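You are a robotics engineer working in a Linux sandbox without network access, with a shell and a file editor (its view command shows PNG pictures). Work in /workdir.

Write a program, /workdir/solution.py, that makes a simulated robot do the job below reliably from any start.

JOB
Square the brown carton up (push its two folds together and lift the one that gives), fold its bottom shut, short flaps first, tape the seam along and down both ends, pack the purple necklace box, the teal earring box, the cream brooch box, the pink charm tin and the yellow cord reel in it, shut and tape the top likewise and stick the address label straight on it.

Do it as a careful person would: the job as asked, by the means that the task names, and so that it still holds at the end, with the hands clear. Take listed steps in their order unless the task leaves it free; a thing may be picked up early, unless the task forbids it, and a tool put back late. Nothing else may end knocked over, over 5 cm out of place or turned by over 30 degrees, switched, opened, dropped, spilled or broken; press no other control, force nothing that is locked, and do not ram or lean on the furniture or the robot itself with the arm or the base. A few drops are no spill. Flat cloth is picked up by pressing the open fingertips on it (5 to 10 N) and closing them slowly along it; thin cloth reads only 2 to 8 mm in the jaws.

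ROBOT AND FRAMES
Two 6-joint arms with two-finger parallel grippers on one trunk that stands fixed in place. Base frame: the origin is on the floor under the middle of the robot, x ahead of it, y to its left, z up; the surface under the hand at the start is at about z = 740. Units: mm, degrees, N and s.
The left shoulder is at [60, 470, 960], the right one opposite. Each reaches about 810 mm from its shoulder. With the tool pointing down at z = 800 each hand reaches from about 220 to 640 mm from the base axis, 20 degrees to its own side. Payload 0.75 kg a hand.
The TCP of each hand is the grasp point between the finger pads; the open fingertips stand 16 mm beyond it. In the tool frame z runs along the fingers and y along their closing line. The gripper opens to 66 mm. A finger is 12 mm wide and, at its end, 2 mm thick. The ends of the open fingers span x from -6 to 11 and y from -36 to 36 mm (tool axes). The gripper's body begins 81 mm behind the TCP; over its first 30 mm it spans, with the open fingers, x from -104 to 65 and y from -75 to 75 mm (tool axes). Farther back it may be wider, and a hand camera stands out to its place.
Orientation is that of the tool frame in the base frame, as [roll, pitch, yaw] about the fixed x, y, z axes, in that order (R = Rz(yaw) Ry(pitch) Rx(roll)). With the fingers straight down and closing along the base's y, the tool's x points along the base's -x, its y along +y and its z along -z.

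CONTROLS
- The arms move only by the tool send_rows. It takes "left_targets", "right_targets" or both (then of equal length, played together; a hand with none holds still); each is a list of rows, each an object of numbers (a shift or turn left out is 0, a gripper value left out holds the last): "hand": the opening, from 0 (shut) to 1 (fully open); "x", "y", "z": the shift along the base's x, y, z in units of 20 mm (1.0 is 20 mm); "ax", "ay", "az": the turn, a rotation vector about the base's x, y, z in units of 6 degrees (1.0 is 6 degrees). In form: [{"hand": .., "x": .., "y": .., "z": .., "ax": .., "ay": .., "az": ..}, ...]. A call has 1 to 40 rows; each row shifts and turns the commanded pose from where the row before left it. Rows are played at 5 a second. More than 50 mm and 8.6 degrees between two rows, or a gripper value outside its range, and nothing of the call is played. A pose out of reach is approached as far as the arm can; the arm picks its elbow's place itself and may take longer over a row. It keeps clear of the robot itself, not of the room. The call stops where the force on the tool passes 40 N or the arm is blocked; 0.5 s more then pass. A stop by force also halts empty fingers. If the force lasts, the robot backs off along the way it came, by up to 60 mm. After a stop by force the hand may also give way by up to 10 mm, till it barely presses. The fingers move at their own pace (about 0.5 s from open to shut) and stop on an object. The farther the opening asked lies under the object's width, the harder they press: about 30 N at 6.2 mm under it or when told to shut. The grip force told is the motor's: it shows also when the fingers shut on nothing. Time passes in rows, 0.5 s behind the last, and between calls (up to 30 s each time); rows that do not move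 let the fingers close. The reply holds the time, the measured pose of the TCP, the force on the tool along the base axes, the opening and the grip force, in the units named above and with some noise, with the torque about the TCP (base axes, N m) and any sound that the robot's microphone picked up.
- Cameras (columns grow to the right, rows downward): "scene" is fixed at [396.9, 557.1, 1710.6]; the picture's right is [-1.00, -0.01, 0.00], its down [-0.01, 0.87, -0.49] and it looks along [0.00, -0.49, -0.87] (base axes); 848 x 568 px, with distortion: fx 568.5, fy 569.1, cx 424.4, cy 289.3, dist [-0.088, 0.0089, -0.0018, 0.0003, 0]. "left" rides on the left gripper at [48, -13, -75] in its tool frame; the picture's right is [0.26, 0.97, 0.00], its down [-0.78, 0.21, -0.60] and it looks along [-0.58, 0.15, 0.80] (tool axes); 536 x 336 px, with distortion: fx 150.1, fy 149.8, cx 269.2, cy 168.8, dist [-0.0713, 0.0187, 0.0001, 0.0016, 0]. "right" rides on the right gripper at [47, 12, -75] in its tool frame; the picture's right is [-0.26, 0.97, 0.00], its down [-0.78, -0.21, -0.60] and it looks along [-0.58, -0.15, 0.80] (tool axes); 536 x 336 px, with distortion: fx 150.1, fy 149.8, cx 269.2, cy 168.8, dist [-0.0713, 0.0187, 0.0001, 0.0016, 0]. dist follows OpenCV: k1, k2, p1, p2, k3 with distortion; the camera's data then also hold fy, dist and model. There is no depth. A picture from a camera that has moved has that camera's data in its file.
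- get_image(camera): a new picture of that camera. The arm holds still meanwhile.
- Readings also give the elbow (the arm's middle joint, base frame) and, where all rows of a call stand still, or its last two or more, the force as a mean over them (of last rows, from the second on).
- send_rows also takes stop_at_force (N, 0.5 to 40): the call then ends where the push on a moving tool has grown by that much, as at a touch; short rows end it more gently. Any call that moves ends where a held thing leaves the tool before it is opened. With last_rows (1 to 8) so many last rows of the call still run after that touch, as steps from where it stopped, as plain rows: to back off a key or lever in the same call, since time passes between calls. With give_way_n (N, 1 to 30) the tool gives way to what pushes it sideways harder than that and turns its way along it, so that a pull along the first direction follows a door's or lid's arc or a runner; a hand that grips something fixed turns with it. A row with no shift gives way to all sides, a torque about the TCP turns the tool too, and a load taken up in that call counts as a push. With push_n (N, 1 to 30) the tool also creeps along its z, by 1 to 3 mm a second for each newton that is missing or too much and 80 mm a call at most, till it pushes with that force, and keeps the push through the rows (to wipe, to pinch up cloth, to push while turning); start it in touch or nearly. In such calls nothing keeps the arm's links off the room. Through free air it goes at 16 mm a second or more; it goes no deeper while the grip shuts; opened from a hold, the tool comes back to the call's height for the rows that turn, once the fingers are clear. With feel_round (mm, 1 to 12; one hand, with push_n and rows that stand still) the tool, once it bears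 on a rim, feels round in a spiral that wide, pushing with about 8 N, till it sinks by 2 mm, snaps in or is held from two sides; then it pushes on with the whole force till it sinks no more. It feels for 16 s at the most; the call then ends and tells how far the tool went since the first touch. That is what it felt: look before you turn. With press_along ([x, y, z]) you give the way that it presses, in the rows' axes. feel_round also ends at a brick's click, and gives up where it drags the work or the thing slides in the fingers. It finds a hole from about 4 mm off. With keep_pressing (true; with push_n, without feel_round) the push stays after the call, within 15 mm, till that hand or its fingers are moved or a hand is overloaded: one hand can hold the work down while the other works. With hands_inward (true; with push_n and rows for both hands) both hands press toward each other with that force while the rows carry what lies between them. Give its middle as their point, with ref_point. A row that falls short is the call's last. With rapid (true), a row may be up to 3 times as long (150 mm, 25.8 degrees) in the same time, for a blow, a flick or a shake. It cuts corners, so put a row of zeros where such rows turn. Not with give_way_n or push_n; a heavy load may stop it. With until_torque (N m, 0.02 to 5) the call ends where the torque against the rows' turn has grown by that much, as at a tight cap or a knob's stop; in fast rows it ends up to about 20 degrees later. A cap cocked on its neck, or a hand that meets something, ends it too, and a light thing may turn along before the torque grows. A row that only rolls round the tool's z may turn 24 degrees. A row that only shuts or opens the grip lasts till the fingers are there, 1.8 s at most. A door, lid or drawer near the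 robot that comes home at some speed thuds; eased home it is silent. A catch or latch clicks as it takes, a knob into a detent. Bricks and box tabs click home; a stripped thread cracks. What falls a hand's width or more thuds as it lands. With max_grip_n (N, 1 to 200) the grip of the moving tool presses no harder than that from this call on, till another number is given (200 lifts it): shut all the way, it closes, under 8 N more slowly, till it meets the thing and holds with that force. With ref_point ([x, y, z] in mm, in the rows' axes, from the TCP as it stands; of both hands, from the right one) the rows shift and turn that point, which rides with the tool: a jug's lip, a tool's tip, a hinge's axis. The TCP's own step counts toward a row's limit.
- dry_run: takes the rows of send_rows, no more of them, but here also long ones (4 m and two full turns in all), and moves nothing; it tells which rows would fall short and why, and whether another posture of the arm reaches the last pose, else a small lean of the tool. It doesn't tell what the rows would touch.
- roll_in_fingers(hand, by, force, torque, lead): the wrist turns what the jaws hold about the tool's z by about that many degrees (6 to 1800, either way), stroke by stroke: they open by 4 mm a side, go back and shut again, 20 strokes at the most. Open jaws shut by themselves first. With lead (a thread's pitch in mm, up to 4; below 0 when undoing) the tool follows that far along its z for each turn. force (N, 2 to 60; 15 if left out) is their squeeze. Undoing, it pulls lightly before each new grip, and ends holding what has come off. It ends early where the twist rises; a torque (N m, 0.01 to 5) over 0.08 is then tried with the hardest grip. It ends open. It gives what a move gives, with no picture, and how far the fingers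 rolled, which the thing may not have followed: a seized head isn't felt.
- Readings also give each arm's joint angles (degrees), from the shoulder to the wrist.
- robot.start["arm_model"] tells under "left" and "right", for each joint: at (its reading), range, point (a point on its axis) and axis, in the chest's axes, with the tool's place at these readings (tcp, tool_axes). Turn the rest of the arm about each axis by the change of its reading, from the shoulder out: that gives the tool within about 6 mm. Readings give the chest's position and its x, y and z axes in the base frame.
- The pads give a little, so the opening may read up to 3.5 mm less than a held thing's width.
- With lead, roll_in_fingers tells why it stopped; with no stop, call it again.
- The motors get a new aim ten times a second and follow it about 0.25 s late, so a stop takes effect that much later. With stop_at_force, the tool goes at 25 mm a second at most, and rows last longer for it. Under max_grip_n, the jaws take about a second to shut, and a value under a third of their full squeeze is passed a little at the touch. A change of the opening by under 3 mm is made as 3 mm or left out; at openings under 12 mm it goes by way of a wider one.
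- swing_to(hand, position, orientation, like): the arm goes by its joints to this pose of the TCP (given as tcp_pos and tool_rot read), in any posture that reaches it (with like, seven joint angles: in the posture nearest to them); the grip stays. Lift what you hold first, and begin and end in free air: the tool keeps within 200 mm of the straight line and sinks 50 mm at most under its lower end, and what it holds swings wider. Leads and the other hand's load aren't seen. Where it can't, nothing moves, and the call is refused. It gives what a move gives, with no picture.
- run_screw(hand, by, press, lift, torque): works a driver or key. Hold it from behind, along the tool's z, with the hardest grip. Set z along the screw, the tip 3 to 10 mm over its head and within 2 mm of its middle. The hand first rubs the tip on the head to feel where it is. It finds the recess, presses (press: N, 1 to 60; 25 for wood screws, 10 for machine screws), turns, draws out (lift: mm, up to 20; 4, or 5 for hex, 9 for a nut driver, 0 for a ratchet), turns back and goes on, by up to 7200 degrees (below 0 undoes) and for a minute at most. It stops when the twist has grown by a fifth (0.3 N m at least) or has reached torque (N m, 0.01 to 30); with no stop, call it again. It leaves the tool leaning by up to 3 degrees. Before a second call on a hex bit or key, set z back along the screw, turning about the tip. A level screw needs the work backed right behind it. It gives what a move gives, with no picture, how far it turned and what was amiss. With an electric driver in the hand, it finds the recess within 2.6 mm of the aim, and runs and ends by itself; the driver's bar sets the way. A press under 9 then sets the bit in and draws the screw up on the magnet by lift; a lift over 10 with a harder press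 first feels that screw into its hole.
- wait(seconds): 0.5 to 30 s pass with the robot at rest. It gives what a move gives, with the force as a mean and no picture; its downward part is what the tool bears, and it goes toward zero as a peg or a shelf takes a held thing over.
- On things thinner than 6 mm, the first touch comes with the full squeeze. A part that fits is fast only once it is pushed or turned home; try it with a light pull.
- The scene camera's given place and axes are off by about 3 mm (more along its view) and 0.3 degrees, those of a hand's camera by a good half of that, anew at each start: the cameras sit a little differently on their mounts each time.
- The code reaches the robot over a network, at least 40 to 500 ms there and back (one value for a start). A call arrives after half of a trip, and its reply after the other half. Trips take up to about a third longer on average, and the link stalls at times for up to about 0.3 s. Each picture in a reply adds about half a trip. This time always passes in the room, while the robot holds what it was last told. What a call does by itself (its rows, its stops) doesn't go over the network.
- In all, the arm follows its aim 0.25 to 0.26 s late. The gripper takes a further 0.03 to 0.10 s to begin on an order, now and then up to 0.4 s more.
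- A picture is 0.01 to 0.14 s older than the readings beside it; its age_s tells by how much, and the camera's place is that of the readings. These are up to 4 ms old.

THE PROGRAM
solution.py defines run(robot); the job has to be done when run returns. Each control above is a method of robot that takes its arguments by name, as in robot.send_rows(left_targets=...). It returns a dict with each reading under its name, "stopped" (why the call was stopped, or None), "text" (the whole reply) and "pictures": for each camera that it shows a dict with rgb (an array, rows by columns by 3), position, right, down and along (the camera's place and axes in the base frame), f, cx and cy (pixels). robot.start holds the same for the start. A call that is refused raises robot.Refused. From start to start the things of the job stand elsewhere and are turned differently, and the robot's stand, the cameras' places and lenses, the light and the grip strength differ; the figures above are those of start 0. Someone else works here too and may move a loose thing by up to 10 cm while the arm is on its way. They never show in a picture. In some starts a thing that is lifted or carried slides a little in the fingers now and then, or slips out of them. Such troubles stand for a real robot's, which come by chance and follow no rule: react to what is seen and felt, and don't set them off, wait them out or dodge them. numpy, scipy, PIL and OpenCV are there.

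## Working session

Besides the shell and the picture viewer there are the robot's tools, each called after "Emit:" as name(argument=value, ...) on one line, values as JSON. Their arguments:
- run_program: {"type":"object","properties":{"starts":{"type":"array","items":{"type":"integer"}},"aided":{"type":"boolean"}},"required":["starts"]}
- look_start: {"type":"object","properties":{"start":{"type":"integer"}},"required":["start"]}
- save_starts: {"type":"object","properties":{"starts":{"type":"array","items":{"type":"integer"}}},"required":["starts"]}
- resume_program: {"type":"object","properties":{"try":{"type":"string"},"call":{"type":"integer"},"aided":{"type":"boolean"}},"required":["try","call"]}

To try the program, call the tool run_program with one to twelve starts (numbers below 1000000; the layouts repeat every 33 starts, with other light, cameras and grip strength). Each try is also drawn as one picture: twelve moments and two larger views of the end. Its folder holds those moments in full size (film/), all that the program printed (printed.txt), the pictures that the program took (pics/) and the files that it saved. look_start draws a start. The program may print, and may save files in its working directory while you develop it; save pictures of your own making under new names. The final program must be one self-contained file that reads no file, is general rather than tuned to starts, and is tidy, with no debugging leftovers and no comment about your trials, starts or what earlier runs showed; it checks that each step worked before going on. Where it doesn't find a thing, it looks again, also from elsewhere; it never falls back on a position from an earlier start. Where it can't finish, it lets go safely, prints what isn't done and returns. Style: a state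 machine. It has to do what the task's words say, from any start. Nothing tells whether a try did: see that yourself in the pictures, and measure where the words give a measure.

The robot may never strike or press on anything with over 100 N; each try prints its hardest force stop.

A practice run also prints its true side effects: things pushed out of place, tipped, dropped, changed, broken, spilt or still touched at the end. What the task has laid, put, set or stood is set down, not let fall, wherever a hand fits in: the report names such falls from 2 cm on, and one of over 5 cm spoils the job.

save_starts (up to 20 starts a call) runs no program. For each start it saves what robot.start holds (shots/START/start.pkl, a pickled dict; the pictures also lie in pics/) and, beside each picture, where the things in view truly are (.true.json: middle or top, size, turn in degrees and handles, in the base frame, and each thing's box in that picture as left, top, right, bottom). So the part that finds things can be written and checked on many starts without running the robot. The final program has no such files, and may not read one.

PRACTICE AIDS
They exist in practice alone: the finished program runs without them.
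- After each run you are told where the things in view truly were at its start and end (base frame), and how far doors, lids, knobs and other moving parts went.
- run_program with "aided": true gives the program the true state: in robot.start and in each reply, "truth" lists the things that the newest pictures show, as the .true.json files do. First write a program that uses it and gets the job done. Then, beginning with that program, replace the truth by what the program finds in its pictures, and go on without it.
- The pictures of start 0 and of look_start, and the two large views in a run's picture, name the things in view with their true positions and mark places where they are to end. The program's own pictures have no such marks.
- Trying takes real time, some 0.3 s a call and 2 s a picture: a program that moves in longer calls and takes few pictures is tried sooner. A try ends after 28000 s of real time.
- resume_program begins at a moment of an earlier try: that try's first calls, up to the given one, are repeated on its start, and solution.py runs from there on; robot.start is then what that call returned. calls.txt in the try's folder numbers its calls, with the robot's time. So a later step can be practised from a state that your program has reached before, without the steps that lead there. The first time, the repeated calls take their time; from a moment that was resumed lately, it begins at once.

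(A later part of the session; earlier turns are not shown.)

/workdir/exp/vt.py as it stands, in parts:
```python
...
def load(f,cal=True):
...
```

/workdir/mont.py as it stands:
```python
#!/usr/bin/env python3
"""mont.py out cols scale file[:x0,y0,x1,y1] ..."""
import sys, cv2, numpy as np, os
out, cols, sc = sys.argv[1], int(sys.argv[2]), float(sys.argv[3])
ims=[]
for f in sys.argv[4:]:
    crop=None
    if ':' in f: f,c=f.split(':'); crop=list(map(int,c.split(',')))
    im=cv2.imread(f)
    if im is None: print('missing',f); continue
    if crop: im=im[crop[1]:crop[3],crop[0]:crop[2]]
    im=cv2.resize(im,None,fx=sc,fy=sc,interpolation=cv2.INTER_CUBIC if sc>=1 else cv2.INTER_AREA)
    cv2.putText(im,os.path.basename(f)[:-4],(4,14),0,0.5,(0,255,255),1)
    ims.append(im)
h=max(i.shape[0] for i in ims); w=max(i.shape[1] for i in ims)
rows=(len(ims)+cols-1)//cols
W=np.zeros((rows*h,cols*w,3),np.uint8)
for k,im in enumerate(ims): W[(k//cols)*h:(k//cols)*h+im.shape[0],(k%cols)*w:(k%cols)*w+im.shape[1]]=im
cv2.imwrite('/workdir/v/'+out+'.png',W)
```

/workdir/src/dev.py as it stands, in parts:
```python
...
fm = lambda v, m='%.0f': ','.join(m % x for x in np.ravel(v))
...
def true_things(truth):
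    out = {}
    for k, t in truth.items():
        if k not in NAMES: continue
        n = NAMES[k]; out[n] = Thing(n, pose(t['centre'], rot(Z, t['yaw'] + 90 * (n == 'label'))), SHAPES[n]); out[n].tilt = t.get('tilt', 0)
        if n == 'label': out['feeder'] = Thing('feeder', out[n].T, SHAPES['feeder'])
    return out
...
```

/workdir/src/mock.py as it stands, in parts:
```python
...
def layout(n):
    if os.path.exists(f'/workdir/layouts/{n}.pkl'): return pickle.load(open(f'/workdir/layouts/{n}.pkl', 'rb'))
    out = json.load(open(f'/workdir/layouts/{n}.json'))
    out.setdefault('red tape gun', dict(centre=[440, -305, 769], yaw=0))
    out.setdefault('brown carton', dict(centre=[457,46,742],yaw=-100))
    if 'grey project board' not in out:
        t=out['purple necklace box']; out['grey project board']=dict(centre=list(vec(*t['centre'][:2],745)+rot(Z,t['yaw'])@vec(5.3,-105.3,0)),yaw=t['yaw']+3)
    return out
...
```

```bash
cd /workdir; cut -c1-200 runs/118_start70/log.txt | head -120
```

```text
    [43] easel 728.7,-111.0 0.73 0.22
    [43] table 295.2,-126.5 0.31 0.28
    [43] weak necklace box 0.025
    [43] weak earring box 0.025
    [43] weak brooch box 0.025
    [43] weak brooch box 0.060
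    [43] weak charm tin 0.025
    [43] weak charm tin 0.033
    [43] weak cord reel 0.062
    [43] stand -1.0,0.4,-0.3
grip [22.8, 23.1]
G 0.7,4.8,-0.2 errors 0,5 -0,-11 0,7 167,-136 -404,-958 1,0 -0,-1 -0,0
    [48] c=479,-81,747 yaw=90 th=2 fl=0,0,0,0 off=1/0 0.22 
[49] t=130 make_room
    [49] room -20.9 6.1 380.0,-90.0 100.0
    [49] slide 8.2
    [65] c=387,-90,746 yaw=100 th=2 fl=0,0,0,0 off=7/0 0.23 
[66] t=158 make_room
[67] t=159 square
square: a hand has come down on something
[80] t=175 recover
    [89] c=387,-89,746 yaw=100 th=2 fl=0,0,0,0 off=1/0 0.28 
    [94] c=386,-90,746 yaw=100 th=2 fl=0,0,0,0 off=1/0 0.23 ERR -2,-3,-0 0 th -0 fl 0,0,0,0
[95] t=194 make_room
[96] t=194 square
    [109] {l:354.1,100.0,748.5 r:422.1,-279.8,746.7} [17, 4]
    [110] {l:354.1,100.0,748.4 r:420.4,-275.2,745.3} [17, 7]
    [111] {l:354.1,100.0,748.4 r:418.0,-271.7,743.5} [17, 12]
    [112] {l:354.1,100.0,748.4 r:419.1,-267.5,744.1} [17, 5]
    [113] {l:353.7,97.9,748.1 r:417.5,-262.3,745.1} [18, 9]
    [116] pinched {l:748.5 r:742.7} {l:341.3,84.8,754.1 r:400.1,-251.4,761.2} [14, 14]
square: a hand has slipped off its fold
[117] t=224 recover
    [126] c=368,-60,746 yaw=95 th=2 fl=0,0,0,0 off=36/5 0.26+ 
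    [131] c=366,-61,746 yaw=94 th=2 fl=0,0,0,0 off=2/1 0.21 
[132] t=247 make_room
[133] t=248 square
square: a hand has come down on something
[146] t=264 recover
    [155] c=368,-60,746 yaw=95 th=2 fl=0,0,0,0 off=2/1 0.31 
    [160] c=366,-62,745 yaw=94 th=1 fl=0,0,0,0 off=3/1 0.21 ERR -2,-4,-1 0 th -1 fl 0,0,0,0
[161] t=282 make_room
[162] t=284 square
square: a hand has come down on something
[174] t=297 recover
    [183] c=368,-60,746 yaw=95 th=2 fl=0,0,0,0 off=2/0 0.32 
    [188] c=366,-61,746 yaw=94 th=2 fl=0,0,0,0 off=2/1 0.21 
[189] t=316 make_room
[190] t=317 square
square: a hand has come down on something
[202] t=331 recover
    [211] c=368,-61,746 yaw=94 th=2 fl=0,0,0,0 off=2/0 0.32 
    [216] c=366,-62,746 yaw=94 th=2 fl=0,0,0,0 off=2/1 0.22 
[217] t=350 make_room
[218] t=351 square
square: a hand has come down on something
[229] t=364 recover
    [238] c=368,-63,746 yaw=94 th=2 fl=0,0,0,0 off=2/0 0.32 
    [243] c=366,-65,745 yaw=93 th=1 fl=0,0,0,0 off=3/1 0.21 ERR -2,-4,-1 0 th -1 fl 0,0,0,0
[244] t=383 make_room
    [244] room 2.4 5.8 400.0,-100.0 80.0
    [244] slide 9.3
    [260] c=400,-100,746 yaw=80 th=2 fl=0,0,0,0 off=1/0 0.24 
[261] t=411 make_room
[262] t=412 square
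[263] t=413 give_up
[264] t=414 finish
Not done: taping the bottom, packing the necklace box, packing the earring box, packing the brooch box, packing the charm tin, packing the cord reel, taping the top, sticking the label on.
```

```bash
cd /workdir; for d in runs/118_start*; do [ $d != runs/118_start70 ] && echo "== $d" && grep -E "^[a-z_]+: |STOP|SHORT|heard|NOT SEEN|Error|again" $d/log.txt | cut -c1-170; done
```

```text
== runs/118_start66
    [304] heard: snap
    [701] heard: snap
== runs/118_start67
    [270] heard: snap
    [363] STOP stopped in row 7 (left hand): the held thing left the tool; the commanded pose is now the 
  [367] SHORT | L p=374,14,919 e=1,-4,4 r=-0,-0,-0 F=-3,3,-8 j=0
    [374] HELD NOT SEEN
stow_goods: the necklace box has slipped out
take_goods: the necklace box is not to be found
    [797] heard: snap
== runs/118_start69
    [303] heard: snap
    [473] HELD NOT SEEN
  [528] SHORT | L p=586,453,820 e=2,-1,5 r=-0,-0,-0 F=8,-1,-6 j=66
    [706] heard: snap
== runs/118_start71
    [255] heard: snap
    [697] heard: snap
== runs/118_start72
    [275] heard: snap
take_goods: the necklace box has been moved
    [700] heard: snap
== runs/118_start73
    [270] heard: snap
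take_goods: the charm tin has been moved
    [696] heard: snap
== runs/118_start74
    [249] heard: snap
    [649] heard: snap
== runs/118_start76
    [253] heard: snap
  [306] SHORT | L p=325,79,812 e=-27,0,13 r=0,-1,0 F=-3,11,7 j=40
  [306] SHORT | R p=348,-80,911 e=-7,-1,2 r=-0,-0,0 F=-5,-13,4 j=40
stand_upright: the left hand stops 30 mm short
  [371] SHORT | L p=575,320,813 e=3,-0,6 r=0,-0,-0 F=2,-1,-8 j=66
  [540] SHORT | R p=474,-51,903 e=1,3,5 r=0,-0,1 F=-13,-8,-5 j=0
    [689] heard: snap
== runs/118_start77
    [128] CARTON NOT SEEN
    [266] heard: snap
    [668] heard: snap
== runs/118_start86
    [268] heard: snap
    [704] heard: snap
lay_label: the carton has been moved
== runs/118_start87
    [287] heard: snap
    [453] HELD NOT SEEN
    [478] STOP stopped in row 5 (left hand): the held thing left the tool; the commanded pose is now the 
take_goods: stopped in row 5 (left hand): the held thing left the tool; the commanded pose is now the measured one
    [715] heard: snap
```

```bash
cd /workdir/exp; cat > w1.py <<'E'
from vt import *
for run in sys.argv[1:]:
    th=pickle.load(open(f'/workdir/runs/{run}/things.pkl','rb')); L=json.load(open(f'/workdir/runs/{run}/layout.json')); T=true_things(L)
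    print(run,' '.join(f"{n[:5]} {fm(th[n].T[:2,3]-T[n].T[:2,3])}" for n in ('board',)+GOODS if n in T and n in th), 'board',fm(th['board'].T[:2,3]))
E
python3 w1.py $(cd ../runs; ls -d 118_* 108_* 107_* 104_*) | cut -c1-150; cd ..; python3 mont.py m 4 0.8 $(ls runs/118_start70/00[0-4]*survey.png | head -24 | grep -v "s_" | head -16)
```

```text
104_start12 board 8,-1 neckl 8,-4 earri 7,-2 brooc 6,-3 charm 7,-2 cord  6,-4 board 531,383
104_start13 board -6,-5 neckl 4,-5 earri 4,-4 brooc 3,-4 charm 4,-3 cord  2,-3 board 603,270
104_start14 board -4,5 neckl -5,5 earri -3,4 brooc -4,5 charm -3,5 cord  -5,5 board 460,397
104_start15 board -3,-4 neckl -3,-1 earri -3,-0 brooc -3,-1 charm -3,-1 cord  -3,-2 board 496,340
104_start16 board 8,-3 neckl 6,-4 earri 7,-5 brooc 6,-4 charm 8,-3 cord  6,-4 board 596,323
104_start17 board 1,6 neckl 1,4 earri 1,5 brooc 1,6 charm 2,6 cord  2,6 board 520,341
104_start18 board 3,-1 neckl 3,-1 earri 4,-1 brooc 4,-1 charm 4,-1 cord  4,-1 board 555,340
104_start19 board -5,4 neckl -5,4 earri -6,4 brooc -5,4 charm -5,4 cord  -5,4 board 596,336
104_start20 board 3,-4 neckl 4,-5 earri 5,-3 brooc 4,-3 charm 6,-1 cord  4,-3 board 578,315
104_start21 board -2,3 neckl 0,1 earri 2,1 brooc 1,2 charm 3,3 cord  2,2 board 426,365
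104_start22 board 3,-1 neckl 2,-1 earri 3,-1 brooc 2,0 charm 3,1 cord  2,-1 board 500,379
104_start23 board 2,-0 neckl 2,0 earri 3,1 brooc 2,-0 charm 3,1 cord  1,-0 board 540,306
107_start1 board 7,5 neckl 4,3 earri 5,4 brooc 5,4 charm 5,4 cord  6,4 board 593,347
107_start11 board 5,1 neckl 5,1 earri 4,2 brooc 4,2 charm 4,2 cord  3,2 board 599,381
107_start13 board -6,-5 neckl 5,-5 earri 5,-4 brooc 3,-5 charm 4,-3 cord  2,-4 board 603,270
107_start24 board 6,-4 neckl 7,-7 earri 8,-6 brooc 7,-5 charm 9,-4 cord  7,-4 board 448,302
107_start25 board -1,-1 neckl 4,-1 earri 4,-0 brooc 4,-1 charm 5,1 cord  3,-1 board 576,373
107_start26 board 1,4 neckl 2,3 earri -0,4 brooc 0,3 charm -0,5 cord  -1,3 board 561,341
107_start27 board 1,-2 neckl 3,-3 earri 3,-3 brooc 3,-3 charm 4,-2 cord  4,-3 board 447,276
107_start28 board -3,4 neckl -2,3 earri -2,4 brooc -3,2 charm -3,4 cord  -4,3 board 493,341
107_start29 board -9,6 neckl -10,5 earri -9,6 brooc -10,6 charm -9,8 cord  -11,7 board 501,350
107_start30 board -5,0 neckl 2,3 earri 2,4 brooc 1,3 charm 1,5 cord  0,3 board 566,378
107_start31 board -0,-0 neckl 0,-1 earri -1,-1 brooc -2,-1 charm -1,-1 cord  -1,-2 board 534,400Traceback (most recent call last):
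  File "/workdir/exp/w1.py", line 3, in <module>
    th=pickle.load(open(f'/workdir/runs/{run}/things.pkl','rb')); L=json.load(open(f'/workdir/runs/{run}/layout.json')); T=true_things(L)
                   ~~~~^^^^^^^^^^^^^^^^^^^^^^^^^^^^^^^^^^^^^^^^
FileNotFoundError: [Errno 2] No such file or directory: '/workdir/runs/107_start32/things.pkl'
```

View /workdir/v/m.png

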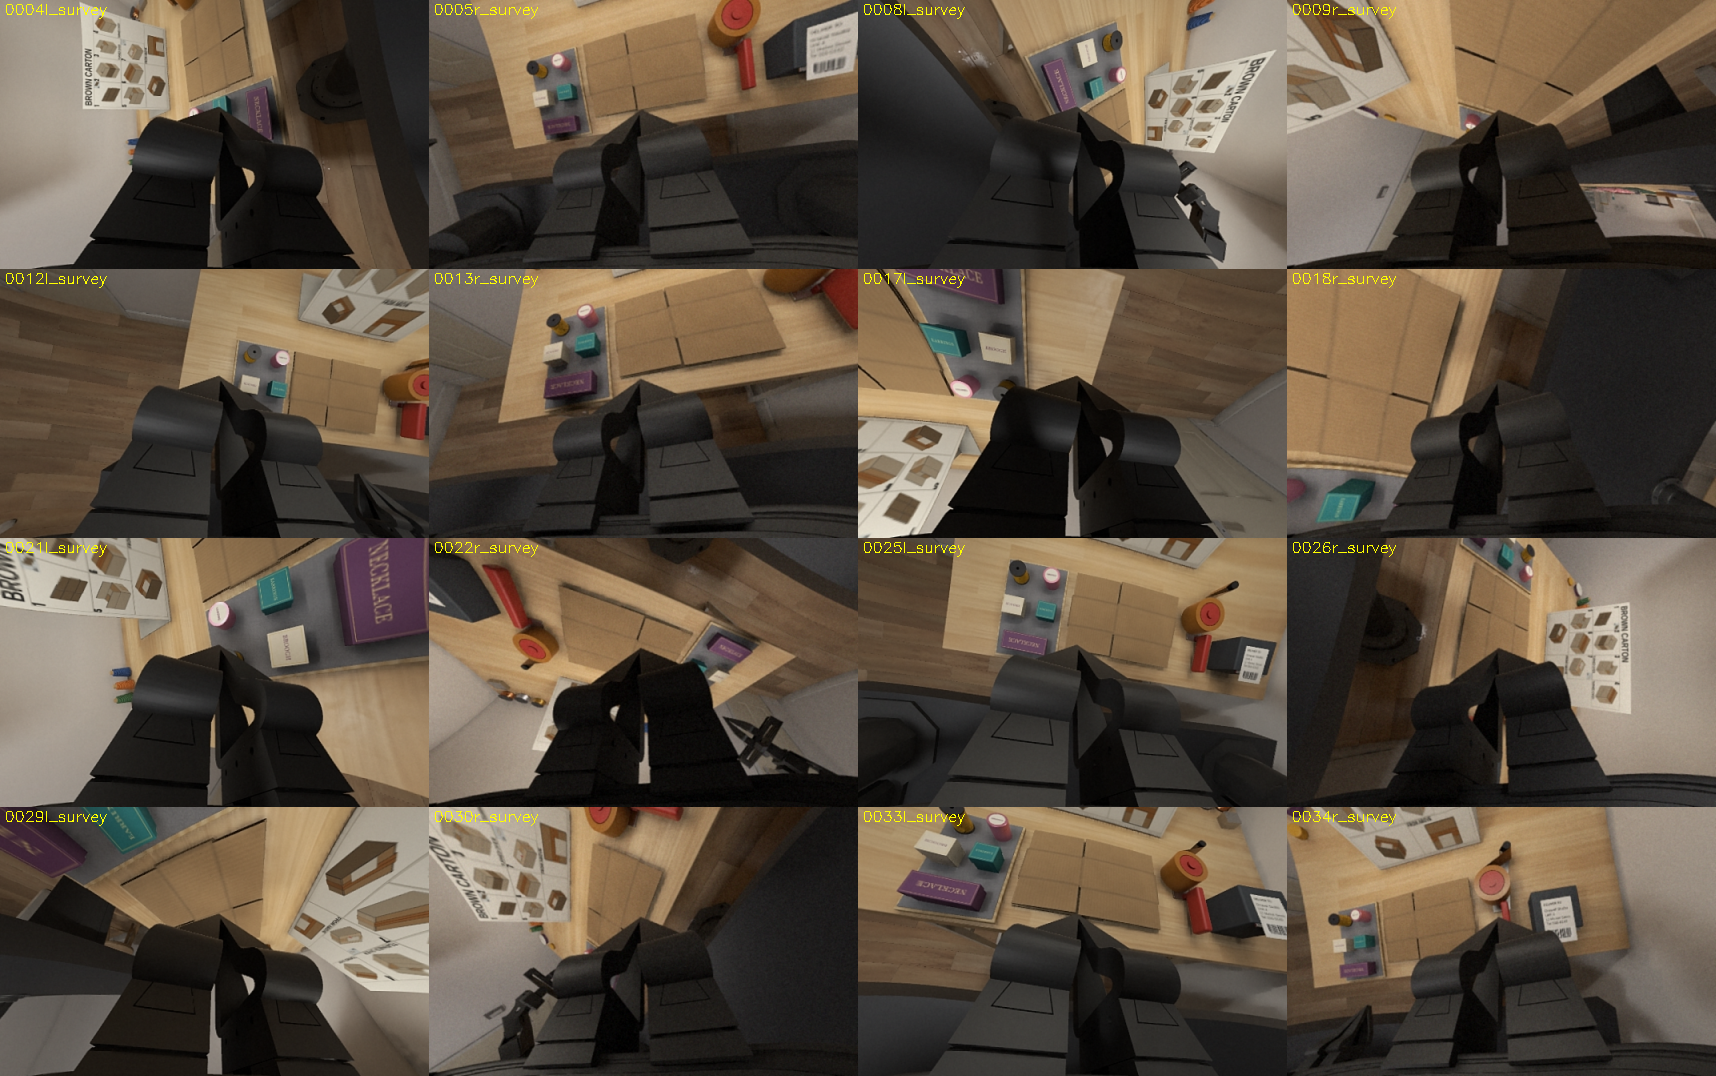

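```bash
cd /workdir; ls; ls src exp; wc -l src/*.py
```

```text
build.py
exp
layouts
mont.py
old
pics
runs
shots
solution.py
src
start0
states
v
exp:
087_start0.pkl
087_start0_free.pkl
087_start13.pkl
087_start13_free.pkl
087_start4.pkl
087_start4_free.pkl
__pycache__
a4.py
a5.py
a6.py
a7.py
a8.py
a9.py
b1.py
c1.py
c2.py
e1.py
e2.py
e3.py
e4.py
e5.py
e6.py
ed.py
ends.py
f1.py
g1.py
g2.py
g3.py
g4.py
g5.py
g6.py
g7.py
g8.py
h1.py
h2.py
h3.py
h4.py
h5.py
h6.py
h7.py
h8.py
hid.pkl
holds.pkl
i1.py
i2.py
i3.py
i4.py
i5.py
i6.py
i7.py
i8.py
i9.py
j1.py
j2.py
j3.py
j4.py
j5.py
j6.py
j7.py
j8.py
j9.py
k1.py
k2.py
k3.py
k4.py
k5.py
k6.py
l1.py
l2.py
l3.py
lay.py
lg.sh
m1.py
m2.py
m3.py
m4.py
m5.py
m6.py
mockall.sh
n1.py
n2.py
n3.py
n4.py
n5.py
n6.py
o1
o2
p1.py
p2.py
press.py
t1.py
t2.py
t3.py
t4.py
t5.py
tails.py
tops.py
tp.py
u1.py
u2.py
u3.pkl
u3.py
u4.py
u5.py
u6.py
u7.py
vt.py
w1.py

src:
__pycache__
arms.py
bodies.py
camtools.py
dev.py
dev0.py
edges.py
eyes.py
geom.py
job.py
mock.py
room.py
sight.py
stub.txt
vision0.py
ways.py
   245 src/arms.py
   176 src/bodies.py
    34 src/camtools.py
   182 src/dev.py
   104 src/dev0.py
   102 src/edges.py
   306 src/eyes.py
   174 src/geom.py
  1033 src/job.py
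    63 src/mock.py
   194 src/room.py
   167 src/sight.py
    62 src/vision0.py
   170 src/ways.py
  3012 total
```

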